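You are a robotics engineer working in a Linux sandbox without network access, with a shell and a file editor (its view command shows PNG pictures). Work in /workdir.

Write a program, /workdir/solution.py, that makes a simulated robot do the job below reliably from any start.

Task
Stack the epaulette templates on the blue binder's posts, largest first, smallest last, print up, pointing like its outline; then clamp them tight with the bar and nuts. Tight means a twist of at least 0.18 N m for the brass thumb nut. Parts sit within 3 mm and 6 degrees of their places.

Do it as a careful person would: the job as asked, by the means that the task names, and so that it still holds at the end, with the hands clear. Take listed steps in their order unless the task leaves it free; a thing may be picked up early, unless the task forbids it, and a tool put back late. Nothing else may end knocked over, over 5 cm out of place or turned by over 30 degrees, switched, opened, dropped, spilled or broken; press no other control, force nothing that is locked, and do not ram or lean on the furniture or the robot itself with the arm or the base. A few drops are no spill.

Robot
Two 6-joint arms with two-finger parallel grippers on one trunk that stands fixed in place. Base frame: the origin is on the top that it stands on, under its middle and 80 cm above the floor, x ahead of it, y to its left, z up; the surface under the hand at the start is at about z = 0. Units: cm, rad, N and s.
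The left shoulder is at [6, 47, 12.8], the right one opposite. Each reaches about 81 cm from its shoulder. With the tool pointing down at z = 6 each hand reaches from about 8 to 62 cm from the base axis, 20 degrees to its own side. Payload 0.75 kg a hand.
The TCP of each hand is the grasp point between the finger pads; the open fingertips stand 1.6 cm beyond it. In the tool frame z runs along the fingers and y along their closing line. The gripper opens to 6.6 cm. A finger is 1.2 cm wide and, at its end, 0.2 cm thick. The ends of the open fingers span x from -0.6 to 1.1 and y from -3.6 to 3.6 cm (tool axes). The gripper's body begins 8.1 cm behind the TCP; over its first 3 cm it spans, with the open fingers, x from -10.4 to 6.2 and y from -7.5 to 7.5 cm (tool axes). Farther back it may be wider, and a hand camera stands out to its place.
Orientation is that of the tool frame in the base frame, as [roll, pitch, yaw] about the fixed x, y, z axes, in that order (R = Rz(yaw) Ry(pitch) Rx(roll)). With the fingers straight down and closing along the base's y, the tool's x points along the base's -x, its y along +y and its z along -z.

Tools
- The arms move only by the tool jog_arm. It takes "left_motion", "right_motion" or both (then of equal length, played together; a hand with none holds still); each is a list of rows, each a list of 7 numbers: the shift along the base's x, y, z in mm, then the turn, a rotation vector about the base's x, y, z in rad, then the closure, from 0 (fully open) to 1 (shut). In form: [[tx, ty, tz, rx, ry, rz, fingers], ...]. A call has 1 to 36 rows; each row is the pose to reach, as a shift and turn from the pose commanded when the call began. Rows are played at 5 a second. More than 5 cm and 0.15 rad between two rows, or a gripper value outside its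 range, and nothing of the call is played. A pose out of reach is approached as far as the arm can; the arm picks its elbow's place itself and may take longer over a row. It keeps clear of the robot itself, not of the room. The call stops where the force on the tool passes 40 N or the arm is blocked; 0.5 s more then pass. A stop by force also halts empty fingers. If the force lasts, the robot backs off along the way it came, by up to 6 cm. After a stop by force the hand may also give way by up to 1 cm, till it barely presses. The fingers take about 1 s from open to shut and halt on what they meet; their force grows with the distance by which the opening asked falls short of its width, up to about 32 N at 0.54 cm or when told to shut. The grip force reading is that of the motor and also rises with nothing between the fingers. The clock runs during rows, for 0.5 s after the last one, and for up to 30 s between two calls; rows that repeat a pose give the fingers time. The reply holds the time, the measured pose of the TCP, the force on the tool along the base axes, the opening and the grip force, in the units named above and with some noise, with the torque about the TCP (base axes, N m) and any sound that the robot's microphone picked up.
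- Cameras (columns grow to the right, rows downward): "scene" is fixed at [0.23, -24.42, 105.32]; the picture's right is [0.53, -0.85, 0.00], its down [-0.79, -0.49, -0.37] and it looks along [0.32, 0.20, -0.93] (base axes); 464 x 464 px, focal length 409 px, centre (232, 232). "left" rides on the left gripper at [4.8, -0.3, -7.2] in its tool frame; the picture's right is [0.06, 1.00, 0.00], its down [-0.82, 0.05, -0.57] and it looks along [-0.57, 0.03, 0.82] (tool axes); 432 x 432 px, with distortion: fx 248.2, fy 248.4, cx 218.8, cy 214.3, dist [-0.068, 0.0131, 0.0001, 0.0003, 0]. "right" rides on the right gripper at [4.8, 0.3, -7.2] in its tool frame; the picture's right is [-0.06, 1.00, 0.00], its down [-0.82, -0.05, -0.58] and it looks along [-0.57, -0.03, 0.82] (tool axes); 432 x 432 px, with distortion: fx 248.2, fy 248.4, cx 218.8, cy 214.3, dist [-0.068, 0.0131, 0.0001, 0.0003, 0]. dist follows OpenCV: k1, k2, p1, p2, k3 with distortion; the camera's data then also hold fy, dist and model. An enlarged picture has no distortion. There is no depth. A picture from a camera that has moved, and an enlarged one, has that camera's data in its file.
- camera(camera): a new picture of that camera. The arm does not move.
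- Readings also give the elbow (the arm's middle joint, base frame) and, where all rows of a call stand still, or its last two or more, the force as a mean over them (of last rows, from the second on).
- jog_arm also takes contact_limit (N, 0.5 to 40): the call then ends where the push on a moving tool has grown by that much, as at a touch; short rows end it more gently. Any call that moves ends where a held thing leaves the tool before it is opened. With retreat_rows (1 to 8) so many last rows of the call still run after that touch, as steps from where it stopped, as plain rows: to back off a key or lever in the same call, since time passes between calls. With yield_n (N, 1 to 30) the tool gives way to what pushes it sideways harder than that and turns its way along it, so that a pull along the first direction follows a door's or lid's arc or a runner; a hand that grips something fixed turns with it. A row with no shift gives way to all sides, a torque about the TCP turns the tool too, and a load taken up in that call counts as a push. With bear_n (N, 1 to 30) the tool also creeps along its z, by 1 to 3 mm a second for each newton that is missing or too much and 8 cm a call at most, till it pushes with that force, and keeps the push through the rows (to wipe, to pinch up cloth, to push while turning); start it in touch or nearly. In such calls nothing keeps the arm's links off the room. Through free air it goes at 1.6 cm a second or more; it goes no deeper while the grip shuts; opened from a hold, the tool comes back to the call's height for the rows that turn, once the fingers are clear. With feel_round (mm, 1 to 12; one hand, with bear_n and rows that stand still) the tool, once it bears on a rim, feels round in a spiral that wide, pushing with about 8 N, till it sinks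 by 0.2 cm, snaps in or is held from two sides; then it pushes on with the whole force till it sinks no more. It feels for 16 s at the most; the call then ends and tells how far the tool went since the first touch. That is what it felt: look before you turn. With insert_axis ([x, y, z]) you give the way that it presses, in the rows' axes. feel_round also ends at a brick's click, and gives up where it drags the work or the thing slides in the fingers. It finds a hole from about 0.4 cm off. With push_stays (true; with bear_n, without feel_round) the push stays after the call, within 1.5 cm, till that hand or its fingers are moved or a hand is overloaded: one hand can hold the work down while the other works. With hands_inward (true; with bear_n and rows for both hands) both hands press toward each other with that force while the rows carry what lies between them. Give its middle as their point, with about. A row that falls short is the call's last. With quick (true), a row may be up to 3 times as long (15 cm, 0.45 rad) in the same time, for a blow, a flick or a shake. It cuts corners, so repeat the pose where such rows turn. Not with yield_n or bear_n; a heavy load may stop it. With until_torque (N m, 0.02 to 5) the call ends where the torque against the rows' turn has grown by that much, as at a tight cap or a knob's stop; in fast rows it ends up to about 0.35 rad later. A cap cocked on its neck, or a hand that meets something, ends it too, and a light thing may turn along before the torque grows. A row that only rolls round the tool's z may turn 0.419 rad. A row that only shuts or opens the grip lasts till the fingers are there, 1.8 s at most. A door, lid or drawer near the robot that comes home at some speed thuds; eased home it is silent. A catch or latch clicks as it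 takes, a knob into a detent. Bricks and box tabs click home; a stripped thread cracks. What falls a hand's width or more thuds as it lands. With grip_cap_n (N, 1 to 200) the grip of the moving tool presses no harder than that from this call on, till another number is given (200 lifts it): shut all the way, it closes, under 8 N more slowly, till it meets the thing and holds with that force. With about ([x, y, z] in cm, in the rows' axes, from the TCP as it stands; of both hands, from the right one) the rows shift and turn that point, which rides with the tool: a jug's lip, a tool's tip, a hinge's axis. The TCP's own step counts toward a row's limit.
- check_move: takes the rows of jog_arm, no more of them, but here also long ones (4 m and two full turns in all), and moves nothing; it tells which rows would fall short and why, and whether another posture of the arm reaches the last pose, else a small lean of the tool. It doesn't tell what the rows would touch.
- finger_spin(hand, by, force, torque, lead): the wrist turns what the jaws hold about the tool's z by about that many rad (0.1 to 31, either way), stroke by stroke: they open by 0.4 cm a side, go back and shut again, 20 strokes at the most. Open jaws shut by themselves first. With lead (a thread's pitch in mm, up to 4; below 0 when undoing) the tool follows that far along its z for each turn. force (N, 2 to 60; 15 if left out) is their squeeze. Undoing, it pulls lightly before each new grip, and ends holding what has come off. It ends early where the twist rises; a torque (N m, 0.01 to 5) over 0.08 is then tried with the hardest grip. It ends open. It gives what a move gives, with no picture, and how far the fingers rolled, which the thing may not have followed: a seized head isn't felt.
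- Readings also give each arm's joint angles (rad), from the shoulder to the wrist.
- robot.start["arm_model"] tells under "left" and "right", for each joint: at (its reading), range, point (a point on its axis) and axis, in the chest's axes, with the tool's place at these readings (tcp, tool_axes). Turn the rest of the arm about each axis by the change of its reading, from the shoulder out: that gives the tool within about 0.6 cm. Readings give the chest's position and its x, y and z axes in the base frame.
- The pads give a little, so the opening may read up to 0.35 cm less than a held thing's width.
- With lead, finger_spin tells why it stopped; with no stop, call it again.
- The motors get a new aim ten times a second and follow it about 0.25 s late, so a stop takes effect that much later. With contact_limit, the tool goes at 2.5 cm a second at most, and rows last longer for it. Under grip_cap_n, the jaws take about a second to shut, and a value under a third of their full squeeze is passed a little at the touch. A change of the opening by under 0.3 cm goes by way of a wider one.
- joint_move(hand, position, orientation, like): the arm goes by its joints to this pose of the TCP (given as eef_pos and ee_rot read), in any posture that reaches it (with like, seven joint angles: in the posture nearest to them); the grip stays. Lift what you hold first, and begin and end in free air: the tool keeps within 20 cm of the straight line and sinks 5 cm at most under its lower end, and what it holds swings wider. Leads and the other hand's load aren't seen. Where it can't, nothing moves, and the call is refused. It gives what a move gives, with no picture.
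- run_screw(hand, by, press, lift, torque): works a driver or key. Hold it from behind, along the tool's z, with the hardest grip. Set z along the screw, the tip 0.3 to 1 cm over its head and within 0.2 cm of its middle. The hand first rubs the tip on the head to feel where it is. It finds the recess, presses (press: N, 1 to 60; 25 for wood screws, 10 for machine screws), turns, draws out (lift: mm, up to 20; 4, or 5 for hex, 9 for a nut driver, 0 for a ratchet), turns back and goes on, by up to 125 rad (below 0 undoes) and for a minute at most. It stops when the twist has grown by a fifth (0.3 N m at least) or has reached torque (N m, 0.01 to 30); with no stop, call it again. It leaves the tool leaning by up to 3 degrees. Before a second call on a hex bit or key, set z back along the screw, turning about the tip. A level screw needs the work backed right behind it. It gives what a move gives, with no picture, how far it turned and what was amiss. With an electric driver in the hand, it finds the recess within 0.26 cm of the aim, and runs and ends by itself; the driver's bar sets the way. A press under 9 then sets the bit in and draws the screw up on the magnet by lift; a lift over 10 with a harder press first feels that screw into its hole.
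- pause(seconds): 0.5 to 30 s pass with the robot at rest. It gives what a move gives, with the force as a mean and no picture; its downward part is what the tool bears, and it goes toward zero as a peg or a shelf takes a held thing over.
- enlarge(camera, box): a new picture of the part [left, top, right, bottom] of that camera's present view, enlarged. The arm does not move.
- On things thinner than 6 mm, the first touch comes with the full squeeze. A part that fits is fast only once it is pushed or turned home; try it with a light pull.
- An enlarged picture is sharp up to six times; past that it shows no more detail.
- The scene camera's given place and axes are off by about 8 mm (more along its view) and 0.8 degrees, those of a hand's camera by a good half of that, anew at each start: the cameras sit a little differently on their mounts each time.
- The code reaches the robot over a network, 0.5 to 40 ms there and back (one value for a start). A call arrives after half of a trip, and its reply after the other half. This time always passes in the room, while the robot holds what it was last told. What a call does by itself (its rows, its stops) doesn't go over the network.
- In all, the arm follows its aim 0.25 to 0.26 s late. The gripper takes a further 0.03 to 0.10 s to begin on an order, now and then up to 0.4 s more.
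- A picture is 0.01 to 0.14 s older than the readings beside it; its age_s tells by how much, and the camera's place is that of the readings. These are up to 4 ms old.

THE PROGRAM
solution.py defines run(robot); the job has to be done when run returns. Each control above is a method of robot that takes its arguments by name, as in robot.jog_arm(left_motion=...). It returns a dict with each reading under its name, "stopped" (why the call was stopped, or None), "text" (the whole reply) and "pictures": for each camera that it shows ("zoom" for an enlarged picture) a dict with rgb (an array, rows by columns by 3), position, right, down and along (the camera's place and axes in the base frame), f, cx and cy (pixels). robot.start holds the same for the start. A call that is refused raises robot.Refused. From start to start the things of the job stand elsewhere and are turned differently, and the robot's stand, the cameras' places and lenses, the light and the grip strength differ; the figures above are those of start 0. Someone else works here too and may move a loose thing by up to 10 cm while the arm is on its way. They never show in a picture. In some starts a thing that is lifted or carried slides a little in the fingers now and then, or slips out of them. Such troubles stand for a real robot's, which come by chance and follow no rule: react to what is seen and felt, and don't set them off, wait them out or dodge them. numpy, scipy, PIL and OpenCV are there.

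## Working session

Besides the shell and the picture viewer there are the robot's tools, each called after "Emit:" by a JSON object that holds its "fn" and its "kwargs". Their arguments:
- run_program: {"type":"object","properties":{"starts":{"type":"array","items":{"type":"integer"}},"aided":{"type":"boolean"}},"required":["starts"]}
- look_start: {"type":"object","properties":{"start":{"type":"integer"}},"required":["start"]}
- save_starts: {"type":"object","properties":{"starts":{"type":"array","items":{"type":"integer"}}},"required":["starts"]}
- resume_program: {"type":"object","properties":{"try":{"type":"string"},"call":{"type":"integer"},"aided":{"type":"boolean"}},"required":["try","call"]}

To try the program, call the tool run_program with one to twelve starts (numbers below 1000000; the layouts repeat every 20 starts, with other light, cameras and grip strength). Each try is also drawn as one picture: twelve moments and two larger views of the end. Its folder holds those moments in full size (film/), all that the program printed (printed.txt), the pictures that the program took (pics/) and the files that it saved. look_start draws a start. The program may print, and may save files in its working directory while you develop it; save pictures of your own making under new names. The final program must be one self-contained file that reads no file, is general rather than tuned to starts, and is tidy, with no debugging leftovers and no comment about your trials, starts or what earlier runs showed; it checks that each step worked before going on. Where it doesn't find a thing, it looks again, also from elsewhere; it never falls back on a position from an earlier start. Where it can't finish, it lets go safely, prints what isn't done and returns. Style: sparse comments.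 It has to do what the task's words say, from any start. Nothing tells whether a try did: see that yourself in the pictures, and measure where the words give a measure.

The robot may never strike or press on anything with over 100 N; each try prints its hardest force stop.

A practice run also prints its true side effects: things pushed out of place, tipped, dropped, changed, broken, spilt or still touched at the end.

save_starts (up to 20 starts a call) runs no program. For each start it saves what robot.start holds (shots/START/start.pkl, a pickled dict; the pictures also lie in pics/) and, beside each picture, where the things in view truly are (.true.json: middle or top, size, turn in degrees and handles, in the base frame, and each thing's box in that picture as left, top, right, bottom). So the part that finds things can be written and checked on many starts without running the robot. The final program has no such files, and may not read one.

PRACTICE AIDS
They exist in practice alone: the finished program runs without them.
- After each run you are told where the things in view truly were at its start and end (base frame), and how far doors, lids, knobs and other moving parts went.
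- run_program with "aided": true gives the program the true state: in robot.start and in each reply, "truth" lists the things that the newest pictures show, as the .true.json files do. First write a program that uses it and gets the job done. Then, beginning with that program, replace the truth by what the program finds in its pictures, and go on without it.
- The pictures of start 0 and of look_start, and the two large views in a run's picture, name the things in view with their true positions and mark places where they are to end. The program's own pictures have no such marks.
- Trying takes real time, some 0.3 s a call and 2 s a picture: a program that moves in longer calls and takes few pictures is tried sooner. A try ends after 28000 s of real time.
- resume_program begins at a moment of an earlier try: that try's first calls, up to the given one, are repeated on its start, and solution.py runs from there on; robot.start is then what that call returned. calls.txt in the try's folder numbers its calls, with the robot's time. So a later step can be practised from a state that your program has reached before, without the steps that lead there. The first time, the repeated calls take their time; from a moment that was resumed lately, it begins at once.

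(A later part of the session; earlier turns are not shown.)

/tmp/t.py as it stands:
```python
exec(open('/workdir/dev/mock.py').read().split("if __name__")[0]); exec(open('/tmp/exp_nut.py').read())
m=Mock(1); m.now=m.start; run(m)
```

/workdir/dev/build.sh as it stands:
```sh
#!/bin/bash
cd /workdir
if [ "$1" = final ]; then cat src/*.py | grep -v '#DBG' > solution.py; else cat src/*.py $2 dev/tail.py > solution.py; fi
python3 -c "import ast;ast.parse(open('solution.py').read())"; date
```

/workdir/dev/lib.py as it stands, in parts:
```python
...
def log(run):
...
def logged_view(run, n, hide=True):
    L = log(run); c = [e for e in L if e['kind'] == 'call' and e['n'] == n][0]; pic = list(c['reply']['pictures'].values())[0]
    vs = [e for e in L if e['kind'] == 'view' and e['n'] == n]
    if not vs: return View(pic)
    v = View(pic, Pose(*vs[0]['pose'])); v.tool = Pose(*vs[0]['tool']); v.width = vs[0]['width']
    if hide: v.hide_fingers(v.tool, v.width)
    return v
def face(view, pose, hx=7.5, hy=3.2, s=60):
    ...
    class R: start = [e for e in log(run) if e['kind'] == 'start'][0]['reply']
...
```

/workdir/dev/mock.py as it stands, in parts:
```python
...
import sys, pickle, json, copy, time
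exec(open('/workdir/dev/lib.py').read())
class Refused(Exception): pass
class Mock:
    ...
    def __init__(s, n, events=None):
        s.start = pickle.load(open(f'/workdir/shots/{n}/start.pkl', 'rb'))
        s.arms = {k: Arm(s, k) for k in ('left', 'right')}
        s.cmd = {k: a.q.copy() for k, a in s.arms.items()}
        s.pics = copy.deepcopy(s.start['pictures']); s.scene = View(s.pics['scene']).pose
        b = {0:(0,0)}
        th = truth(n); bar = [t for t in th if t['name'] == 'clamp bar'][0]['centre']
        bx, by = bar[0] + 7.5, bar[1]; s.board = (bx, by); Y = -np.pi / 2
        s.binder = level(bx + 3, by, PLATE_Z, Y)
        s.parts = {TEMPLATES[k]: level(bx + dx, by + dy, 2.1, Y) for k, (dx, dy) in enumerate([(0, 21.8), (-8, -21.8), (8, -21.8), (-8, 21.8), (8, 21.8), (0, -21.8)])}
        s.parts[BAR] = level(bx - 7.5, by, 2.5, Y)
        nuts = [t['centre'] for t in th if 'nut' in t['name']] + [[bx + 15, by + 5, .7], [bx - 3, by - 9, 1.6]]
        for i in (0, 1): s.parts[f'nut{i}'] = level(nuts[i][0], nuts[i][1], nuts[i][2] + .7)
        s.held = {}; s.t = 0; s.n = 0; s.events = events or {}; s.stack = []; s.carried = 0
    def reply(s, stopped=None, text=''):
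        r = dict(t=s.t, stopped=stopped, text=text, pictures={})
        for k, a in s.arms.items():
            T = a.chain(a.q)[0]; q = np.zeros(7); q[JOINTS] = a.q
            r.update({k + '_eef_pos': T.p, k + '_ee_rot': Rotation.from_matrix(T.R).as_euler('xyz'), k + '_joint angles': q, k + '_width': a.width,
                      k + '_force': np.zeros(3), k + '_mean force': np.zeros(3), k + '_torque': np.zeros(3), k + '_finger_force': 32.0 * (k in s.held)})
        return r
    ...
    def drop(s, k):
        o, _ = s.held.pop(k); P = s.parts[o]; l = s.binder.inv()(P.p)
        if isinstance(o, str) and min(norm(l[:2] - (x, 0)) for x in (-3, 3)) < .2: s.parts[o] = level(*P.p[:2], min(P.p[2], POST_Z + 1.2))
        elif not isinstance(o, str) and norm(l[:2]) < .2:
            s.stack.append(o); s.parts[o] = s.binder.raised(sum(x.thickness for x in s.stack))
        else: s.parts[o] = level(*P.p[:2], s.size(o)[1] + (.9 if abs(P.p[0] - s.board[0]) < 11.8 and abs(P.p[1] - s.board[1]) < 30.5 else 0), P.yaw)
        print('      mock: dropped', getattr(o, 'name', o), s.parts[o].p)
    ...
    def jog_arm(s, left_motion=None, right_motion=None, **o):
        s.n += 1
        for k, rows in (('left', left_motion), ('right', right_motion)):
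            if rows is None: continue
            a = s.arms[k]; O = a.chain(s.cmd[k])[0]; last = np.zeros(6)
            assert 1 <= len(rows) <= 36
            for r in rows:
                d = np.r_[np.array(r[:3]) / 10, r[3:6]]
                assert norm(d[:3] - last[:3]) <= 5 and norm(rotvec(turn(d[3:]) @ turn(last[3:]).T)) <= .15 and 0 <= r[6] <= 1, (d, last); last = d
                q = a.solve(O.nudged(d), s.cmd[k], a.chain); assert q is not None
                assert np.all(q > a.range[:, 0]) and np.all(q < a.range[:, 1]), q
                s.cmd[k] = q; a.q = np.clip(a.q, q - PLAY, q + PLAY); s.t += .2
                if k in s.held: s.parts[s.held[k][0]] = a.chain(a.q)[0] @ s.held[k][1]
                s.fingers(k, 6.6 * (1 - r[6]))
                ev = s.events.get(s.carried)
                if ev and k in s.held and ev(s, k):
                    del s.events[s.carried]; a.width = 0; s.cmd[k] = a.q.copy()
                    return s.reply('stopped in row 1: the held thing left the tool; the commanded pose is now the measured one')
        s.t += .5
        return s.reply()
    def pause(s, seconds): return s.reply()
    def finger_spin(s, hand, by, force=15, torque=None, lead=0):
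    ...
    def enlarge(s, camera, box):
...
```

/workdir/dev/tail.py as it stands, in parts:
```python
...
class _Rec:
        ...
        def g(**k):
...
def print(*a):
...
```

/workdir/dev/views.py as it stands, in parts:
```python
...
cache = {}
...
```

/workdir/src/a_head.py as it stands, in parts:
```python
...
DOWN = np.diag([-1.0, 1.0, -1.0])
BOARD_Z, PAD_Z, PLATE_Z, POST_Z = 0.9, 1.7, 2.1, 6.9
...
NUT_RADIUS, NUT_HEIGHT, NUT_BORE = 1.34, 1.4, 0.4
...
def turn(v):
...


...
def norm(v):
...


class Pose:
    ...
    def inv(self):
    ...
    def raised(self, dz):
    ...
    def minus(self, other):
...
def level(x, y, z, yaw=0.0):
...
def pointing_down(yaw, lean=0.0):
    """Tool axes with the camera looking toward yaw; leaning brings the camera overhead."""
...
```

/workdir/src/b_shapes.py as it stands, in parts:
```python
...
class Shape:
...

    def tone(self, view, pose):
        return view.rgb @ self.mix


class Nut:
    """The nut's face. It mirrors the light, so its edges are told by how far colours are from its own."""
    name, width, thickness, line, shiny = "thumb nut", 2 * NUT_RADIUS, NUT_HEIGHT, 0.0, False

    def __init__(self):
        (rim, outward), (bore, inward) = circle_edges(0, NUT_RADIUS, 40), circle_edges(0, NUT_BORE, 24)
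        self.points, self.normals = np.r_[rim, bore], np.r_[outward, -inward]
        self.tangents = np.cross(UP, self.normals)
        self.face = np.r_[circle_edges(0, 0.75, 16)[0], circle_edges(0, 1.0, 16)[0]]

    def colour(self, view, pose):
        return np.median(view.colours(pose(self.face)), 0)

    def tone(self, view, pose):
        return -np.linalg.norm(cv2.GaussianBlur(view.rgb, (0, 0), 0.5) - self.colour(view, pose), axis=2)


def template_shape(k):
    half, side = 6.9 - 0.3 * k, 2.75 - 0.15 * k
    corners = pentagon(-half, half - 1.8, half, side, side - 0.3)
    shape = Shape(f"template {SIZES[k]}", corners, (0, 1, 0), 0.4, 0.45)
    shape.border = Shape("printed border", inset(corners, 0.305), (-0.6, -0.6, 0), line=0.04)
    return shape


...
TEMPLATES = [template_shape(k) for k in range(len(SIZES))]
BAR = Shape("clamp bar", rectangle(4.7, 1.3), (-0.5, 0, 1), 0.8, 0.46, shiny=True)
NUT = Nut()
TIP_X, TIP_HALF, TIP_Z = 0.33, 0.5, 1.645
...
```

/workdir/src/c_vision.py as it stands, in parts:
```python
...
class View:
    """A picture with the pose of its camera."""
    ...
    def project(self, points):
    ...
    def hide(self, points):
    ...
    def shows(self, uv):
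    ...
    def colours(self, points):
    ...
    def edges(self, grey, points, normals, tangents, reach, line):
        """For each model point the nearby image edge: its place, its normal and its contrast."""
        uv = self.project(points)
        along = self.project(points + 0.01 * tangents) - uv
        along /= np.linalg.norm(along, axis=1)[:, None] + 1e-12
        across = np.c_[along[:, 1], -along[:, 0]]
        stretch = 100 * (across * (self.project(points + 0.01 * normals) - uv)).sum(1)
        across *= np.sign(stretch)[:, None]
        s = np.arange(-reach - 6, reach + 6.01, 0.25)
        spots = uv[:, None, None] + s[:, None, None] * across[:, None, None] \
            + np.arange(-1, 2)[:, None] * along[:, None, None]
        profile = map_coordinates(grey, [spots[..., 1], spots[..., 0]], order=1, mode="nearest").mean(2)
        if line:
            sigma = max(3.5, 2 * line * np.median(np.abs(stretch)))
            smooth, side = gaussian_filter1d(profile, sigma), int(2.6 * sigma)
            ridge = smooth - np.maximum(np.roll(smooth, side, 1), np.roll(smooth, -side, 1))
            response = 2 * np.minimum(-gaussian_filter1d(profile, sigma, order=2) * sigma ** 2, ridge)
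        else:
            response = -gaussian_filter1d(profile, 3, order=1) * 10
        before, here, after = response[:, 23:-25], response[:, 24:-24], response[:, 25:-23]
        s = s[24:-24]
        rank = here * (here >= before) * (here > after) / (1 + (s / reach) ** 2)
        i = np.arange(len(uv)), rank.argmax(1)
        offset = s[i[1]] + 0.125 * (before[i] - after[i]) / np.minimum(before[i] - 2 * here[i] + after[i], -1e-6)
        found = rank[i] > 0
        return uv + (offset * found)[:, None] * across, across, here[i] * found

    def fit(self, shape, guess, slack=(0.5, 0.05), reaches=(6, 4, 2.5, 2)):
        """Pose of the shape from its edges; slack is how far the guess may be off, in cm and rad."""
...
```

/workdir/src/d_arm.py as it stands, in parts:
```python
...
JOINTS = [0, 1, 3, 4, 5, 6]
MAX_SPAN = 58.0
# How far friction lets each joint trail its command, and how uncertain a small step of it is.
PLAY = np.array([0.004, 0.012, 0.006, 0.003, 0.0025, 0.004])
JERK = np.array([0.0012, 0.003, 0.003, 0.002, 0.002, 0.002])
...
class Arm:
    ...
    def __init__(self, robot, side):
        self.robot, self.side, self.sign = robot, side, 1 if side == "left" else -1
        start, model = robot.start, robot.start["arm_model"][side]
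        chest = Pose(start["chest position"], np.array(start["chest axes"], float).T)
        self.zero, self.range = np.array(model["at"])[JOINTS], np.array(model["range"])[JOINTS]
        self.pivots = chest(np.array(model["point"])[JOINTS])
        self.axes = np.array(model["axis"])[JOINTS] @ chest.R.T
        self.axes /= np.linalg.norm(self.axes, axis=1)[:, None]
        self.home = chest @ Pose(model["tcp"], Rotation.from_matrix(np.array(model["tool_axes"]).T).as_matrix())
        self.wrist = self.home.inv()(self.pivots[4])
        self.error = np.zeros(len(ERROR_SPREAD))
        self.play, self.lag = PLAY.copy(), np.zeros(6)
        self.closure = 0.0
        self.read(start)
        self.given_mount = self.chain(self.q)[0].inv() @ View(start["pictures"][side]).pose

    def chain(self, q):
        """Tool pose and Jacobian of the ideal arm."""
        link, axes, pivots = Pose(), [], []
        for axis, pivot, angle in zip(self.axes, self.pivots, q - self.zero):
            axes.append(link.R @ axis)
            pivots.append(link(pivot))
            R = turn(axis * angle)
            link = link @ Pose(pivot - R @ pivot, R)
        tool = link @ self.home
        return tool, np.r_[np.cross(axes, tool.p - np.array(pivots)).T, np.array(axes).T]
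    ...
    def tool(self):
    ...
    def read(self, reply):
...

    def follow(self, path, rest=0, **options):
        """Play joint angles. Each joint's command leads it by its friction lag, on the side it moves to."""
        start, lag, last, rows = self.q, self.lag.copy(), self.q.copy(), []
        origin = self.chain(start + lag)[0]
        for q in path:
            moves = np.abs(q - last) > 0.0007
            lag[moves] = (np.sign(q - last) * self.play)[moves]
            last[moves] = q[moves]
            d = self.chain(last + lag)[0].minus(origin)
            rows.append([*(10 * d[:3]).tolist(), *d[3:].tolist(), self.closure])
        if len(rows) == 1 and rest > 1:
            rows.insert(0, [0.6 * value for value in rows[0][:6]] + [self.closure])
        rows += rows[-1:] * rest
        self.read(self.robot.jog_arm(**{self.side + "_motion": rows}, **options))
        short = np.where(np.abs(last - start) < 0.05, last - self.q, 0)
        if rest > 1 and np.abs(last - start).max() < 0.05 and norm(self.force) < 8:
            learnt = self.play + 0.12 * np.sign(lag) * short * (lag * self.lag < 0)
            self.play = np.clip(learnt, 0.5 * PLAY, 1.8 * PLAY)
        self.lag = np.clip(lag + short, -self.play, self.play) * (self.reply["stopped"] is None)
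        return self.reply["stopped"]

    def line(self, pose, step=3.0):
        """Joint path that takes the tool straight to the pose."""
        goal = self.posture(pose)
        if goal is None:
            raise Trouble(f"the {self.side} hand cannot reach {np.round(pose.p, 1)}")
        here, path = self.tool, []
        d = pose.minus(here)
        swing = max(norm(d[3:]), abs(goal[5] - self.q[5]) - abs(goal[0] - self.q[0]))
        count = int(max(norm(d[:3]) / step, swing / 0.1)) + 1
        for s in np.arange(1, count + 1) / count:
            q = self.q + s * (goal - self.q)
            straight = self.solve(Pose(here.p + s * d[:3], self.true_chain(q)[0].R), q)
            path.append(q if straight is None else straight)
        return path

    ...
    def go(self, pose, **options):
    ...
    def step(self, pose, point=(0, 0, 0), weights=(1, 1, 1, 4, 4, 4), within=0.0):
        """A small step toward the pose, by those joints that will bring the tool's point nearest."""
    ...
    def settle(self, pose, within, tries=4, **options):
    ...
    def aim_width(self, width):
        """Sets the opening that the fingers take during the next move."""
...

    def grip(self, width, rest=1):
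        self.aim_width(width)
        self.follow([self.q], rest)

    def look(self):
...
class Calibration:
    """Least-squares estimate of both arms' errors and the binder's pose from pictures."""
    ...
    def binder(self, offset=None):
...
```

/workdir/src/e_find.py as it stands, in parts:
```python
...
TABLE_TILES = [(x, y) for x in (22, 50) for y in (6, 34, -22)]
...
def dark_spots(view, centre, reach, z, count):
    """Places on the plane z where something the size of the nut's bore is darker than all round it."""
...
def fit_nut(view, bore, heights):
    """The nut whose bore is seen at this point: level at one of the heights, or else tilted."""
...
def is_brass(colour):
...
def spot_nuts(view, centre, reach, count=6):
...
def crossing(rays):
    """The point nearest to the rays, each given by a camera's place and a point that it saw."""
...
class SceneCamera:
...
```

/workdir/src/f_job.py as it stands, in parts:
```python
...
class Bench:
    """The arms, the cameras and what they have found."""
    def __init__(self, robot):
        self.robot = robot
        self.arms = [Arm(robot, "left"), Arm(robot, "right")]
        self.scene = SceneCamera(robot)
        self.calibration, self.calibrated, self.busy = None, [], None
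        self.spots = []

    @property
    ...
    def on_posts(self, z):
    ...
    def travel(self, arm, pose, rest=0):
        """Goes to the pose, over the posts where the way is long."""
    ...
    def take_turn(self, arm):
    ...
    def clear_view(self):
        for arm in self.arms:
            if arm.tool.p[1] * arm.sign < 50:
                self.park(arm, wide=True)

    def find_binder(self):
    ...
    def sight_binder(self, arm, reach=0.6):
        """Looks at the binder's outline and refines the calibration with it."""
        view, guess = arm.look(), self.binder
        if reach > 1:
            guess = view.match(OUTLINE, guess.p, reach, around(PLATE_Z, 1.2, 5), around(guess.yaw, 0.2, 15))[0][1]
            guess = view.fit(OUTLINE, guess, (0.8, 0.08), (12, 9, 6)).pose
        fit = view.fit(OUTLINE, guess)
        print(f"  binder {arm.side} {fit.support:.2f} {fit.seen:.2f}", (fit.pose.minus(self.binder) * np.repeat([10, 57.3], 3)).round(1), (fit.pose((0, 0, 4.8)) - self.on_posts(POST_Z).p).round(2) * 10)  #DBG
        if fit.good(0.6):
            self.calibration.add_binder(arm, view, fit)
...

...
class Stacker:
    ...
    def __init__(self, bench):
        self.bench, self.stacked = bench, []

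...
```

```bash
cd /workdir && tail -n +2 runs/010_start1/out.txt | grep -v "  binder" | sed 's/| left_finger_force/FF/; s/left_//g' | cut -c1-520 | head -52; python3 dev/views.py /tmp/m.png 4 010_start1:22 23 29 30 33 34 53 58
```

```text
[8]   errors [-0.3 -0.   0.4  0.9  0.6 -0.3] [-0.26 -0.27 -0.13] [34.14  4.24  2.1 ] -92.1
[11] nuts [(array([52.18, 11.66,  1.4 ]), 1.0, 0.0)]
[13] nuts [(array([52.18, 11.62,  1.4 ]), 0.75, 0.0)]
[13] top [52.17 11.68  1.26]
[13] top [52.18 11.62  1.4 ]
[15]     trim [-0.1 -0.6 -1.2 -0.1 -0.   0.1] [ 1.2 -1.5  0.6]
[16]     trim [ 0.7  0.6 -2.4  0.2 -0.2  0.2] [ 0.2  1.1 -0.6]
[17]     trim [ 1.2 -1.4  0.6 -0.4 -0.3  0.2] [ 1.7 -1.4 -0.2]
[18]     trim [-0.2 -0.4  0.2 -0.1  0.1 -0.2] [ 2.  -2.2  0.5]
[19]    TEXT t: 298.0 | force: [0.5, 0.1, 3.5] | mean force: [0.4, -0.21, 3.28] | torque: [0.09, 0.03, 0.03] | width: 2.61 FF: 33.2
[19] hold [-0.02 -0.    0.83]
[23] held 0.6470588235294118 0.796875 [0.02 0.01 0.83] 5.846069678625357
[25]     trim [-0.6  0.5  2.  -0.  -0.1  0.3] [-0.3  1.   0.7]
[26]     trim [-0.6 -0.2 -0.2 -0.  -0.   0.1] [ 0.1  0.7 -0.2]
[27]     trim [-0.2 -0.5 -0.8 -0.2 -0.1 -0.2] [-0.5  0.4 -0.2]
[28] gap 0.0 [-0.07  0.02 -0.04] [-1.4  0.8  0.7] [-0.95, 0.85, 0.2]
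[29] gap -0.2 [-0.05 -0.03 -0.26] [-0.5  0.4 -0.9] [-0.19, 0.18, 0.03]
[29] gap -0.4 [-0.05 -0.03 -0.26] [-0.5  0.4 -0.9] [-0.19, 0.18, 0.03]
[32]    TEXT t: 331.5 | force: [2.1, -1.4, 0.2] | mean force: [1.43, -1.74, -0.09] | torque: [0.01, 0.03, -0.02] | width: 4.16 FF: 0.0 | fingers rolled: 6.283 | strokes: 3
[35]   tool [-0.24 -0.06  0.87] nut top [-0.02 -0.04  0.45] 0.734375 roll -2.6182808339778245
[36]    TEXT t: 408.6 | force: [0.6, -0.4, 0.1] | mean force: [0.84, -0.91, -0.1] | torque: [-0.03, -0.02, 0.04] | width: 6.57 FF: 0.2 | fingers rolled: 12.566 | strokes: 5
[39]   tool [-0.34  0.11 -0.56] nut top [-0.01 -0.02  0.18] 0.71875 roll -2.652477493246401
[40]    TEXT t: 425.8 | force: [-4.1, 3.0, 1.5] | mean force: [-3.94, 2.81, 1.12] | torque: [0.18, -0.09, -0.11] | width: 2.05 FF: 13.5 | fingers rolled: 0.0 | strokes: 0 | stopped: the grip shut on nothing
[43]   tool [-1.03  0.51 -1.05] nut top [ 0.02  0.06 -3.14] 0.56 roll 0.49006607013721604
[44]    TEXT t: 433.6 | force: [-0.8, 0.3, -1.6] | mean force: [-1.77, 0.35, -1.42] | torque: [0.03, 0.03, -0.01] | width: 0.0 FF: 25.5 | fingers rolled: 0.0 | strokes: 0 | stopped: the jaws are shut, and hold nothing
[47]   tool [-1.71  0.63 -0.99] nut top [-0.   -0.01 -4.61] 0.35 roll 0.4973612813832261
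[48]    TEXT t: 437.5 | force: [-1.2, -0.1, -1.6] | mean force: [-1.48, -0.19, -1.15] | torque: [0.02, 0.01, 0.02] | width: 0.0 FF: 17.8 | fingers rolled: 0.0 | strokes: 0 | stopped: the jaws are shut, and hold nothing
[51]   tool [-1.7   0.65 -0.9 ] nut top [-0.06 -0.15 -4.57] 0.4 roll 0.4978627318963266
[52]    TEXT t: 441.5 | force: [-1.8, 0.6, -1.5] | mean force: [-1.14, 0.4, -1.45] | torque: [-0.06, 0.01, -0.03] | width: 0.0 FF: 19.7 | fingers rolled: 0.0 | strokes: 0 | stopped: the jaws are shut, and hold nothing
[55]   tool [-1.66  0.64 -0.85] nut top [-0.07 -0.17 -4.46] 0.45 roll 0.4972159892823949
[56]    TEXT t: 445.4 | force: [-1.5, 0.4, -0.3] | mean force: [-1.21, 0.57, -0.88] | torque: [-0.03, -0.03, -0.02] | width: 0.0 FF: 18.9 | fingers rolled: 0.0 | strokes: 0 | stopped: the jaws are shut, and hold nothing
[59]   tool [-1.65  0.61 -0.8 ] nut top [-0.02 -0.05 -3.82] 0.5 roll 0.4994938352082185
[64] nuts [(array([20.09, -8.2 ,  2.3 ]), 0.77, 0.0)]
[66] nuts []
[66] Traceback (most recent call last):
  File "solution.py", line 1115, in run
    _run(_rec)
    ~~~~^^^^^^
  File "solution.py", line 1054, in run
    top = crossing([(v1.pose.p, f1.pose.p), (v2.pose.p, fits[0].pose.p)])
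                                                        ~~~~^^^
IndexError: list index out of range
```

View /tmp/m.png

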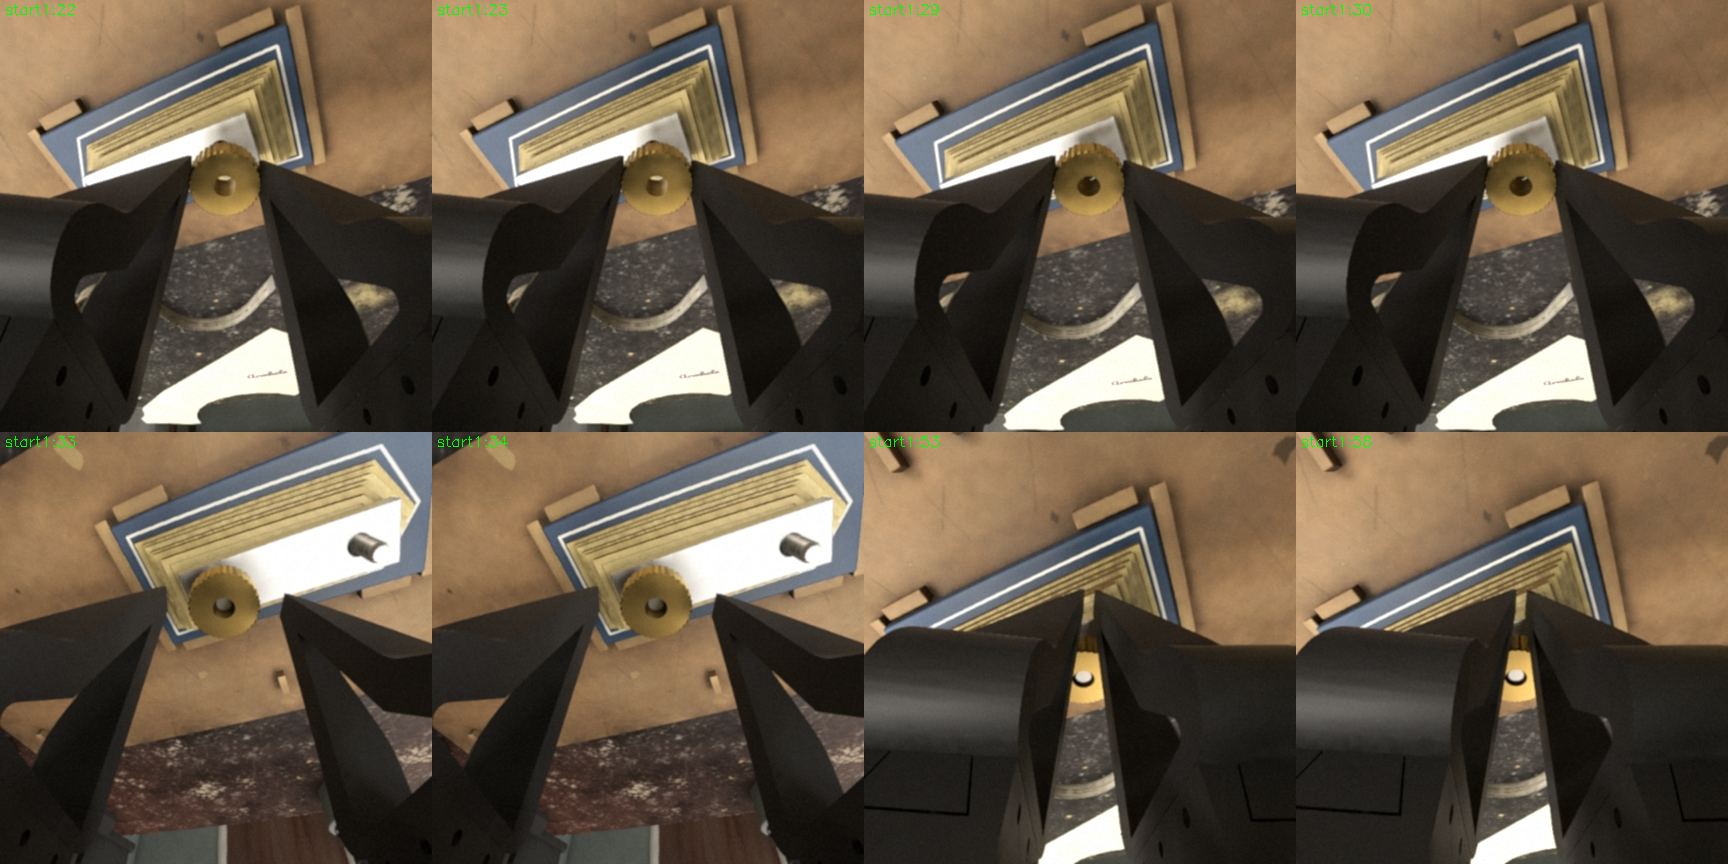

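```bash
cd /workdir
cat > /tmp/a.py <<'E'
exec(open('/workdir/dev/lib.py').read())
ims=[]
def crop(v,p,f=None):
    uv=v.project(np.array([p]))[0]; r=v.focal[0]/norm(v.pose.p-p)*2.2; k=130/r
    im=cv2.warpAffine(v.rgb,np.array([[k,0,130-uv[0]*k],[0,k,130-uv[1]*k]]),(260,260),flags=cv2.INTER_CUBIC).clip(0,255).astype(np.uint8)[...,::-1].copy()
    if f:
        for q in (v.project(f.pose(NUT.points))-uv)*k+130: cv2.circle(im,(int(round(q[0])),int(round(q[1]))),0,(255,0,0),-1)
        cv2.putText(im,f'{f.support:.2f} {np.degrees(f.pose.tilt):.0f}',(2,12),0,.5,(0,255,0))
    return im
for n,p in [(13,(52.18,11.62,1.4)),(64,(20.1,-8.2,2.3)),(66,(20.1,-8.2,2.3)),(23,None),(30,None),(34,'post'),(38,'post')]:
    v=logged_view('010_start1',n)
    if p is None: p=v.tool((0,0,.83))
    elif p=='post': p=level(34.14,4.24,7.3,np.radians(-92.1))((-3,0,0))
    p=np.array(p); b=list(dark_spots(v,p,1,p[2],1)); print(n,p,b)
    ims.append(crop(v,p,fit_nut(v,b[0] if b else p,[p[2]])))
for n in (24,31,35): ims.append(cv2.resize(logged_view('010_start1',n).rgb.astype(np.uint8)[...,::-1],(260,260)))
cv2.imwrite('/tmp/m.png',np.vstack([np.hstack(ims[:5]),np.hstack(ims[5:])]))
L=log('010_start1'); z=[e for e in L if e['kind']=='call' and e['n'] in (23,24)]
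for e in z: print({k:v for k,v in list(e['reply']['pictures'].values())[0].items() if k!='rgb'})
print([e for e in L if e['kind']=='call' and e['n']==29][0]['reply']['text'][-420:])
E
python3 /tmp/a.py; grep "  binder" runs/010_start1/out.txt; head -1 runs/010_start1/out.txt | cut -c1-700
```

```text
13 [52.18 11.62  1.4 ] [array([52.05, 11.62,  1.4 ])]
64 [20.1 -8.2  2.3] [array([20.1, -8.2,  2.3])]
66 [20.1 -8.2  2.3] [array([19.98, -8.45,  2.3 ])]
23 [34.23  7.35  9.  ] [array([32.73,  9.1 ,  9.  ])]
30 [34.22  7.19  8.04] [array([34.22,  7.19,  8.04])]
34 [34.25  7.24  7.3 ] [array([34.  ,  6.99,  7.3 ])]
38 [34.25  7.24  7.3 ] []
{'position': array([30.09,  8.96, 16.98]), 'right': array([0.39, 0.92, 0.  ]), 'down': array([ 0.74, -0.32,  0.59]), 'along': array([ 0.55, -0.23, -0.81]), 'f': 248.2, 'cx': 218.8, 'cy': 214.3, 'fy': 248.4, 'dist': array([-0.07,  0.01,  0.  ,  0.  ,  0.  ]), 'model': 'radial', 'age_s': 0.019}
{'position': array([30.09,  8.96, 16.99]), 'right': array([0.39, 0.92, 0.  ]), 'down': array([ 0.74, -0.32,  0.59]), 'along': array([ 0.55, -0.23, -0.81]), 'f': 582.0, 'cx': 213.1, 'cy': 274.9, 'age_s': 0.023}
26]
right_force: [-0.5, 0.0, 0.6]
right_mean force: [-0.01, -0.05, -0.17]
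right_torque: [0.02, -0.02, 0.01]
right_width: 5.15
right_finger_force: 0.0
right_joint angles: [-0.187, -0.344, 0.0, 1.845, -0.054, 1.684, -0.209]
right_elbow: [1.61, -46.22, 43.09]
left joints allow a turn about the tool's z of: [3.491, -2.443]
chest position: [0.01, -0.01, 12.8]
chest axes: [[1.0, 0.0, 0.0], [0.0, 1.0, 0.0], [0.0, 0.0, 1.0]]
[2]   binder left 0.90 1.00 [ 1.4 -1.8 -0.   0.2 -0.1 -2.1] [ 1.2 -1.9 -0. ]
[4]   binder left 0.52 0.86 [ 0.4  0.4  0.3 -0.7 -1.8  0.1] [-1.   1.   0.2]
[6]   binder left 0.76 0.94 [-0.9  0.  -0.4 -1.3 -2.4  0.1] [-3.   1.1 -0.5]
[8]   binder left 0.83 1.00 [ 0.4 -0.6  0.5  1.4  1.2 -0.1] [ 1.4 -1.8  0.5]
['stopped', 'text', 't', 'left_eef_pos', 'left_ee_rot', 'left_force', 'left_torque', 'left_width', 'left_finger_force', 'left_joint angles', 'left_elbow', 'right_eef_pos', 'right_ee_rot', 'right_force', 'right_torque', 'right_width', 'right_finger_force', 'right_joint angles', 'right_elbow', "right joints allow a turn about the tool's z of", 'chest position', 'chest axes', 'pictures', 'arm_model']
```

View /tmp/m.png

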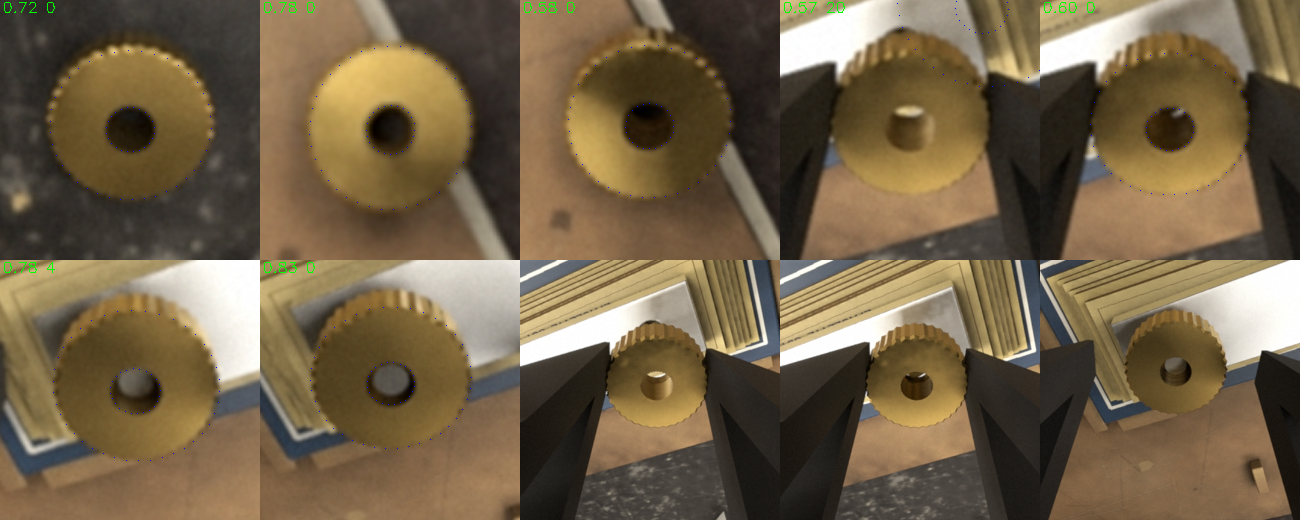

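```bash
cd /workdir && python3 - <<'E'
p='src/c_vision.py'
s=open(p).read()
s=s.replace('''        profile = map_coordinates(grey, [spots[..., 1], spots[..., 0]], order=1, mode="nearest").mean(2)
        if line:''','''        profiles = np.array([map_coordinates(layer, [spots[..., 1], spots[..., 0]], order=1, mode="nearest").mean(2)
                             for layer in np.atleast_3d(grey).transpose(2, 0, 1)])
        profile = profiles[0]
        if len(profiles) > 1:
            response = np.linalg.norm(gaussian_filter1d(profiles, 3, order=1), axis=0) * 10
        elif line:''')
open(p,'w').write(s)
p='src/b_shapes.py'
s=open(p).read()
a=s.index("    def tone(self, view, pose):\n        return -np.linalg"); b=s.index("def template_shape")
s=s[:a]+'''    def tone(self, view, pose):
        return 70 * np.log(view.rgb + 25)


'''+s[b:]
s=s.replace("It mirrors the light, so its edges are told by how far colours are from its own.","It mirrors the light, so any change of colour counts as its edge.")
open(p,'w').write(s)
E
cat > /tmp/a.py <<'E'
exec(open('/workdir/dev/lib.py').read())
N={3:[[38.2,20.6,2.3],[15.9,23.8,2.3]],14:[[26.1,3,2.3],[33.8,.7,2.3]],1:[[52.6,11.5,1.4],[20.2,-8.3,2.3]]}
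def smooth(v,f):
    c=np.log(v.colours(f.pose(NUT.face))+25); A=np.c_[NUT.face[:,:2],np.ones(32)]
    return np.abs(c-A@np.linalg.lstsq(A,c,rcond=None)[0]).mean() if len(c)==32 else 9
for run,s in [('009_start3',3),('009_start14',14),('009_start1',1)]:
    out=[]
    for n in range(14,20):
        v=logged_view(run,n); c=TABLE_TILES[n-14]
        for b in dark_spots(v,c,15,1.85,6):
            f=fit_nut(v,b,(2.3,1.4)); d=min(norm((f.pose.p-q)[:2]) for q in N[s])
            if (f.support>.62 and is_brass(NUT.colour(v,f.pose))) or d<2: out.append(f"{'NUT' if d<2.5 else 'no'} {f.support:.2f} t{np.degrees(f.pose.tilt):.0f} s{smooth(v,f):.3f}")
    print(s,out); out=[]
    for e in log(run):
        if e['kind']=='view' and e['n']>20:
            v=logged_view(run,e['n'])
            for q in N[s]:
                if v.shows(v.project(Pose(q)(NUT.points))).all() and norm(v.pose.p-q)<26:
                    b=list(dark_spots(v,q,1.5,1.85,1))
                    f=fit_nut(v,b[0],(2.3,1.4)); g=v.fit(NUT,f.pose,(.5,.5,.5,.003,.003,.01),(3,2))
                    out.append(f"{f.support:.2f} z{g.pose.p[2]:.1f} s{smooth(v,f):.3f}")
    print(out[:24])
for n,p in [(13,(52.18,11.62,1.4)),(64,(20.1,-8.2,2.3)),(66,(20.1,-8.2,2.3)),(23,None),(30,None),(34,'post'),(38,'post')]:
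    v=logged_view('010_start1',n)
    if p is None: p=v.tool((0,0,.83))
    elif p=='post': p=level(34.14,4.24,7.3,np.radians(-92.1))((-3,0,0))
    p=np.array(p); f=fit_nut(v,p,[p[2]]); g=v.fit(NUT,f.pose,(.5,.5,.5,.003,.003,.01),(4,3)); print(n,f"{f.support:.2f} s{smooth(v,f):.3f}",f.pose.p-p,g.pose.p-p,f.pose.tilt)
E
python3 /tmp/a.py
```

```text
3 ['NUT 0.95 t0 s0.005', 'NUT 0.98 t0 s0.005', 'no 0.67 t30 s0.064', 'no 0.67 t37 s0.098']
['0.69 z2.6 s0.004', '0.80 z1.8 s0.005', '0.81 z2.2 s0.003', '0.62 z2.4 s0.005', '0.81 z2.4 s0.003']
14 ['NUT 0.64 t0 s0.009', 'NUT 0.73 t0 s0.009']
['1.00 z2.2 s0.006', '0.98 z2.1 s0.002', '0.98 z2.2 s0.005', '0.86 z2.1 s0.006', '0.59 z2.5 s0.006', '0.55 z2.5 s0.009', '0.64 z2.3 s0.007', '1.00 z2.2 s0.002', '0.86 z2.0 s0.009', '0.55 z2.7 s0.007', '1.00 z2.3 s0.002', '0.69 z2.3 s0.009', '0.73 z2.0 s0.007', '0.69 z2.5 s0.010', '0.70 z2.0 s0.008']
1 ['NUT 0.81 t17 s0.002', 'NUT 0.67 t0 s0.003', 'NUT 0.73 t0 s0.011']
[]
13 0.72 s0.032 [ 0.   -0.01 -0.  ] [ 0.02 -0.16  0.25] 0.00025501776330563887
64 0.95 s0.043 [-0.02 -0.    0.  ] [-0.02 -0.01  0.08] 4.753990765644201e-05
66 0.80 s0.124 [ 0.   -0.07 -0.  ] [ 0.03 -0.02 -0.11] 0.00029031141344384515
23 0.71 s0.056 [0.02 0.   0.  ] [ 0.03 -0.   -0.01] 8.351833929100722e-05
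30 0.65 s0.054 [ 0.01  0.   -0.  ] [ 0.05 -0.01 -0.09] 0.0003568847219455489
34 0.89 s0.039 [-0.05 -0.08  0.01] [ 0.02 -0.11  0.15] 0.0008811091413725451
38 0.80 s0.031 [ 0.08 -0.05 -0.  ] [ 0.02 -0.04 -0.09] 0.000130370947462023
```

```bash
cd /workdir && python3 - <<'E'
p='src/d_arm.py'
s=open(p).read()
s=s.replace('''        self.given_mount = self.chain(self.q)[0].inv() @ View(start["pictures"][side]).pose
''','''        self.given_mount = self.chain(self.q)[0].inv() @ View(start["pictures"][side]).pose
        self.command, self.sag = self.q.copy(), np.zeros(6)

    def anchor(self):
        """Commands the pose just read, so that the command is known from here on."""
        side, reply = self.side, self.reply
        self.command = self.q.copy()
        self.read(self.robot.joint_move(hand=side, position=reply[side + "_eef_pos"],
                                        orientation=reply[side + "_ee_rot"], like=reply[side + "_joint angles"]))
        print("anchor", (self.command - self.q) * 1000, self.reply["stopped"])  #DBG
''')
a=s.index("    def follow("); b=s.index("    def line(")
s=s[:a]+'''    def play_rows(self, rows, command, **options):
        self.read(self.robot.jog_arm(**{self.side + "_motion": rows}, **options))
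        stopped = self.reply["stopped"]
        self.command = self.q.copy() if stopped else command
        return stopped

    def follow(self, path, rest=0, **options):
        """Plays joint angles. Each joint's command leads it by its friction lag, on the side it moves to."""
        start, lag, last, rows = self.q, self.lag.copy(), self.q.copy(), []
        origin = self.chain(self.command)[0]
        for q in path:
            moves = np.abs(q - last) > 0.0007
            lag[moves] = (np.sign(q - last) * self.play)[moves]
            last[moves] = q[moves]
            d = self.chain(last + lag + self.sag)[0].minus(origin)
            rows.append([*(10 * d[:3]).tolist(), *d[3:].tolist(), self.closure])
        if len(rows) == 1 and rest > 1:
            rows.insert(0, [0.6 * value for value in rows[0][:6]] + [self.closure])
        stopped = self.play_rows(rows + rows[-1:] * rest, last + lag + self.sag, **options)
        if stopped:
            self.lag = np.zeros(6)
            return stopped
        short = np.where(np.abs(last - start) < 0.05, last - self.q, 0)
        if rest > 1 and np.abs(last - start).max() < 0.05 and norm(self.force) < 8:
            learnt = self.play + 0.12 * np.sign(lag) * short * (lag * self.lag < 0)
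            self.play = np.clip(learnt, 0.5 * PLAY, 1.8 * PLAY)
        self.lag = np.clip(lag + short, -self.play, self.play)
        self.sag = np.clip(self.command - self.q - self.lag, -MAX_SAG, MAX_SAG)
        return None

    def roll(self, angle, step=0.4, rest=0, **options):
        """Turns the last joint alone, by this angle about the tool's z."""
        axis, count = self.chain(self.command)[0].R[:, 2], int(abs(angle) / step) + 1
        rows = [[0, 0, 0, *(axis * angle * k / count).tolist(), self.closure] for k in range(1, count + 1)]
        command = self.command + np.r_[np.zeros(5), angle * self.roll_sign]
        stopped = self.play_rows(rows + rows[-1:] * rest, command, **options)
        self.lag = np.clip(self.command - self.q - self.sag, -self.play, self.play)
        return stopped

'''+s[b:]
s=s.replace('''        self.wrist = self.home''','''        self.roll_sign = np.sign(self.axes[5] @ self.home.R[:, 2])
        self.wrist = self.home''')
s=s.replace("MAX_SPAN = 58.0\n","MAX_SPAN = 58.0\nMAX_SAG = 0.05\n")
s=s.replace('''        self.aim_width(width)
        self.follow([self.q], rest)
''','''        self.aim_width(width)
        return self.roll(0.0, rest=rest, **options)
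''').replace("def grip(self, width, rest=1):","def grip(self, width, rest=1, **options):")
open(p,'w').write(s)
p='src/f_job.py'
s=open(p).read()
s=s.replace('''        self.scene = SceneCamera(robot)
''','''        for arm in self.arms:
            arm.anchor()
        self.scene = SceneCamera(robot)
''')
s=s.replace('''        self.spots = []
''','''        self.spots, self.stacked = [], []
''')
s=s.replace('''        view, guess = arm.look(), self.binder
''','''        view, guess = arm.look(), self.binder
        if self.stacked:
            heights = np.cumsum([shape.thickness for shape in self.stacked])
            view.hide(guess(np.concatenate([np.c_[shape.corners, 0 * shape.corners[:, 0] + z]
                                            for shape, z in zip(self.stacked, heights)])))
''')
s=s.replace("self.bench, self.stacked = bench, []","self.bench, self.stacked = bench, bench.stacked")
open(p,'w').write(s)
p='dev/mock.py'
s=open(p).read()
s=s.replace("    def pause(","    def joint_move(s, **k): return s.reply()\n    def pause(")
s=s.replace("turn(last[3:]).T)) <= .15","turn(last[3:]).T)) <= (.419 if norm(d[:3]) == 0 and norm(np.cross(d[3:], O.R[:, 2])) < 1e-3 else .15)")
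s=s.replace('''                s.cmd[k] = q; a.q = np.clip(a.q, q - PLAY, q + PLAY); s.t += .2
''','''                s.cmd[k] = q; before = a.q[5]; a.q = np.clip(a.q, q - PLAY, q + PLAY); s.t += .2
                if k in s.held and isinstance(s.held[k][0], str):
                    nut = s.held[k][0]; P = s.parts[nut]; l = s.binder.inv()(P.p)
                    if min(norm(l[:2] - (x, 0)) for x in (-3, 3)) < .2 and P.p[2] < 7.6 and abs(before - a.q[5]) > .01:
                        z = P.p[2] - (before - a.q[5]) * .125 / 6.283; s.twist[nut] = min(s.twist.get(nut, 0) * (z <= 6.7) + max(6.7 - z, 0) / .125 * 6.283 * 1.0, .8)
                        s.parts[nut] = level(*s.binder((np.sign(l[0]) * 3, 0, 0))[:2], max(z, 6.7)); s.held[k] = (nut, a.chain(a.q)[0].inv() @ s.parts[nut])
                        if s.twist[nut] > o.get('until_torque', 9) + .0: s.cmd[k] = a.q.copy(); return s.reply('stopped: torque')
''').replace("s.carried = 0\n","s.carried = 0; s.twist = {}\n",1).replace("POST_Z + 1.2))","POST_Z + .57))")
s=s.replace("k + '_torque': np.zeros(3)","k + '_torque': np.array([0, 0, s.twist.get(s.held[k][0], 0) if k in s.held else 0])")
open(p,'w').write(s)
E
cat > /tmp/exp_nut.py <<'E'
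def nut_grasp(top, yaw, lean=0.0):
    axes = pointing_down(yaw, lean)
    return Pose(top - axes @ (0, 0, TIP_Z - NUT_HEIGHT + 0.3), axes)

def show(arm, tag):
    r = arm.reply; print("  ", tag, f"t {r['t']:.1f} roll {arm.q[5]:.3f} cmd {arm.command[5]:.3f} w {arm.width:.2f} ff {r['left_finger_force']}", r["left_force"], r["left_torque"], arm.tool.p, r["stopped"], [l for l in r["text"].split("\n") if "sound" in l or "heard" in l or "micro" in l])

def run(robot):
    bench = Bench(robot)
    arm = bench.arms[0]
    bench.stacked += TEMPLATES + [BAR]
    bench.calibration = Calibration(bench.arms, level(34.3, 3.8, PLATE_Z, -np.pi / 2))
    bench.take_turn(arm)
    for guess, px in (((52.3, 11.5, 1.4), -3), ((20.2, -8.3, 2.3), 3)):
        guess = np.array(guess)
        out = guess - arm.pivots[1]; yaw = np.arctan2(out[1], out[0]) + 2.3
        global MAX_SPAN; MAX_SPAN = 58.9
        arm.closure = 0
        axes = pointing_down(yaw, 0.3)
        bench.travel(arm, Pose(guess + (0, 0, 8), axes), rest=3)
        v1 = arm.look(); fits = spot_nuts(v1, guess, 11)
        f1 = min(fits, key=lambda f: norm(f.pose.p - guess))
        arm.aim_width(4.4)
        arm.go(nut_grasp(f1.pose.p + (0, 0, 2.2), yaw), rest=3)
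        v2 = arm.look(); f2 = fit_nut(v2, f1.pose.p, [guess[2]])
        print("top", crossing([(v1.pose.p, f1.pose.p), (v2.pose.p, f2.pose.p)]), f2.pose.p, f2.support)
        top = f2.pose.p
        arm.go(nut_grasp(top + (0, 0, 0.6), yaw), step=1.0, rest=1)
        arm.settle(nut_grasp(top, yaw), 0.1)
        arm.grip(0, grip_cap_n=200)
        hold = arm.tool.inv()(top); print("hold", hold); hold[1] = 0
        arm.go(arm.tool.raised(3), step=1.5)
        post = bench.on_posts(POST_Z)((px, 0, 0)); out = post - arm.pivots[1]; yaw = np.arctan2(out[1], out[0]) + 2.6
        bench.travel(arm, nut_grasp(post + (0, 0, NUT_HEIGHT + 1.0), yaw), rest=3)
        v = arm.look(); f = v.fit(NUT, arm.tool @ Pose(hold, DOWN), (0.3, 0.3, 0.01, 0.1, 0.1, 0.01), (10, 6, 4, 3.5))
        print("held", f.support, f.seen, arm.tool.inv()(f.pose.p), np.degrees(f.pose.tilt))
        tool_for = lambda gap: Pose(post + (0, 0, NUT_HEIGHT + gap) - pointing_down(yaw) @ hold, pointing_down(yaw))
        arm.settle(tool_for(0.3), 0.06, point=hold, weights=(1, 1, 0.3, 3, 3, 0.5))
        for gap in (-0.1, -0.45, -0.8):
            arm.step(tool_for(gap), point=hold, weights=(1, 1, 1, 3, 3, 0.5))
            print("gap", gap, (arm.tool @ Pose(hold)).p - post - (0, 0, NUT_HEIGHT), arm.force, arm.reply["left_mean force"])
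        arm.look()
        top = arm.tool(hold)
        for k in range(12):
            arm.grip(0, grip_cap_n=12); show(arm, "shut")
            stopped = arm.roll(arm.q[5] + 2.7, until_torque=0.12); show(arm, "roll")
            if stopped or (k and abs(arm.reply["left_torque"][2]) > 0.1):
                arm.grip(0, grip_cap_n=200); show(arm, "hard")
                if arm.q[5] < -1:
                    arm.grip(4); arm.roll(arm.q[5] - 2.0); arm.grip(0)
                for i in range(10 if px < 0 else 30):
                    arm.roll(0.06, rest=1); show(arm, "twist")
                break
            arm.grip(4.0, rest=2); a = arm.look(); fa = fit_nut(a, top, [top[2]])
            arm.roll(arm.q[5] - 2.7, rest=3); show(arm, "back"); b = arm.look(); fb = fit_nut(b, top, [top[2]])
            top = crossing([(a.pose.p, fa.pose.p), (b.pose.p, fb.pose.p)])
            print("  nut", top - post, round(fa.support, 2), round(fb.support, 2), "tool", arm.tool(hold) - top, np.degrees((arm.tool @ Pose(R=DOWN)).tilt))
            yaw = (arm.tool @ Pose(R=DOWN)).yaw
            arm.settle(nut_grasp(top, yaw), 0.12, 2, point=(0, 0, 1), weights=(1, 1, 0.5, 4, 4, 0))
        arm.grip(5); arm.go(arm.tool.raised(5), rest=3); arm.look()
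    bench.clear_view()
    bench.scene.enlarge(bench.binder.p, 8)
E
dev/build.sh x /tmp/exp_nut.py; python3 /tmp/t.py 2>&1 | cut -c1-150 | sed -n '1,24p;$p'
```

```text
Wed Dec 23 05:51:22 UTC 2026
anchor [0. 0. 0. 0. 0. 0.] None
anchor [0. 0. 0. 0. 0. 0.] None
  binder left 1.00 0.96 [ 2.   2.   0.  -0.  -0.2 -0. ] [1.9 2.  0. ]
  binder left 1.00 0.80 [-0.  -0.   0.  -0.   0.2  0. ] [ 0.2 -0.   0. ]
  binder left 1.00 0.96 [ 0.1 -0.2 -0.1  0.   0.   0. ] [ 0.1 -0.2 -0.1]
  binder left 1.00 1.00 [-0.   0.   0.  -0.  -0.1  0. ] [-0.1  0.   0. ]
  errors [ 0.  0. -0. -0.  0. -0.] [ 0.01 -0.01 -0.03] [34.47  3.98  2.1 ] -90.1
top [52.57 11.47  1.38] [52.58 11.45  1.4 ] 1.0
    trim [-0.   0.1  0.  -0.  -0.   0. ] [0. 0. 0.]
hold [ 0.01 -0.    0.55]
held 1.0 0.828125 [ 0.01 -0.    0.55] 0.7848542795500629
    trim [-0.3  0.3  0.5  0.6  0.4  0. ] [0. 0. 0.]
    trim [ 0.  -0.1  0.5  0.5  0.4  0. ] [0. 0. 0.]
gap -0.1 [-0.01 -0.   -0.1 ] [0. 0. 0.] [0. 0. 0.]
gap -0.45 [-0.01 -0.   -0.45] [0. 0. 0.] [0. 0. 0.]
gap -0.8 [-0.01 -0.   -0.8 ] [0. 0. 0.] [0. 0. 0.]
   shut t 34.7 roll 2.599 cmd 2.603 w 2.76 ff 32.0 [0. 0. 0.] [0 0 0] [34.47  6.99  8.05] None []
   roll t 38.0 roll -2.692 cmd -2.696 w 2.76 ff 32.0 [0. 0. 0.] [0. 0. 0.] [34.47  6.99  8.03] None []
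      mock: dropped nut0 [34.5   7.    7.39]
Traceback (most recent call last):
  File "/tmp/t.py", line 2, in <module>
    m=Mock(1); m.now=m.start; run(m)
                              ~~~^^^
  File "<string>", line 55, in run
AssertionError: (array([ 0.  ,  0.  ,  0.  ,  0.01, -0.02,  1.54]), array([ 0.  ,  0.  ,  0.  ,  0.01, -0.01,  1.16]))
```

```bash
cd /workdir && sed -i 's/O.R\[:, 2\])) < 1e-3/O.R[:, 2])) < 2e-2/' dev/mock.py; python3 /tmp/t.py 2>&1 | cut -c1-150 | sed -n '19,26p;$p'; python3 - <<'E'
exec(open('/workdir/dev/lib.py').read())
m=pickle.load(open('/workdir/shots/1/start.pkl','rb'))['arm_model']['left']; print(np.array(m['axis'])[-1],m['tool_axes'],m['point'][-1],m['tcp'],m['range'])
E
```

```text
   back t 41.9 roll 2.692 cmd 2.696 w 4.00 ff 0.0 [0. 0. 0.] [0 0 0] [34.47  6.99  7.99] None []
  nut [ 0.   -0.    0.48] 0.97 1.0 tool [0.   0.01 0.06] 0.09330250378892654
   shut t 42.8 roll 2.692 cmd 2.696 w 2.76 ff 32.0 [0. 0. 0.] [0. 0. 0.] [34.47  6.99  7.99] None []
   roll t 46.1 roll -2.691 cmd -2.696 w 2.76 ff 32.0 [0. 0. 0.] [0. 0. 0.] [34.46  6.98  7.99] None []
      mock: dropped nut0 [34.5   7.    7.29]
   back t 51.1 roll 2.691 cmd 2.696 w 4.00 ff 0.0 [0. 0. 0.] [0 0 0] [34.47  6.99  7.96] None []
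  nut [ 0.   -0.01  0.39] 0.98 1.0 tool [-0.    0.02  0.13] 0.1109301170926745
   shut t 52.0 roll 2.691 cmd 2.696 w 2.76 ff 32.0 [0. 0. 0.] [0. 0. 0.] [34.47  6.99  7.96] None []
AssertionError: (array([ 0.  ,  0.  ,  0.  ,  0.07, -0.06,  5.39]), array([ 0.  ,  0.  ,  0.  ,  0.06, -0.05,  5.  ]))
[ 0.01 -0.02  1.  ] [[-0.9999, 0.004, 0.0131], [0.0042, 0.9999, 0.0155], [-0.013, 0.0155, -0.9998]] [30.94, 17.21, 21.06] [30.82, 17.36, 11.56] [[-3.05433, 3.05433], [-1.81514, 1.22173], [0.0, 0.0], [0.03491, 3.10669], [-3.05433, 3.05433], [-1.8326, 2.19911], [-3.05433, 3.05433]]
```

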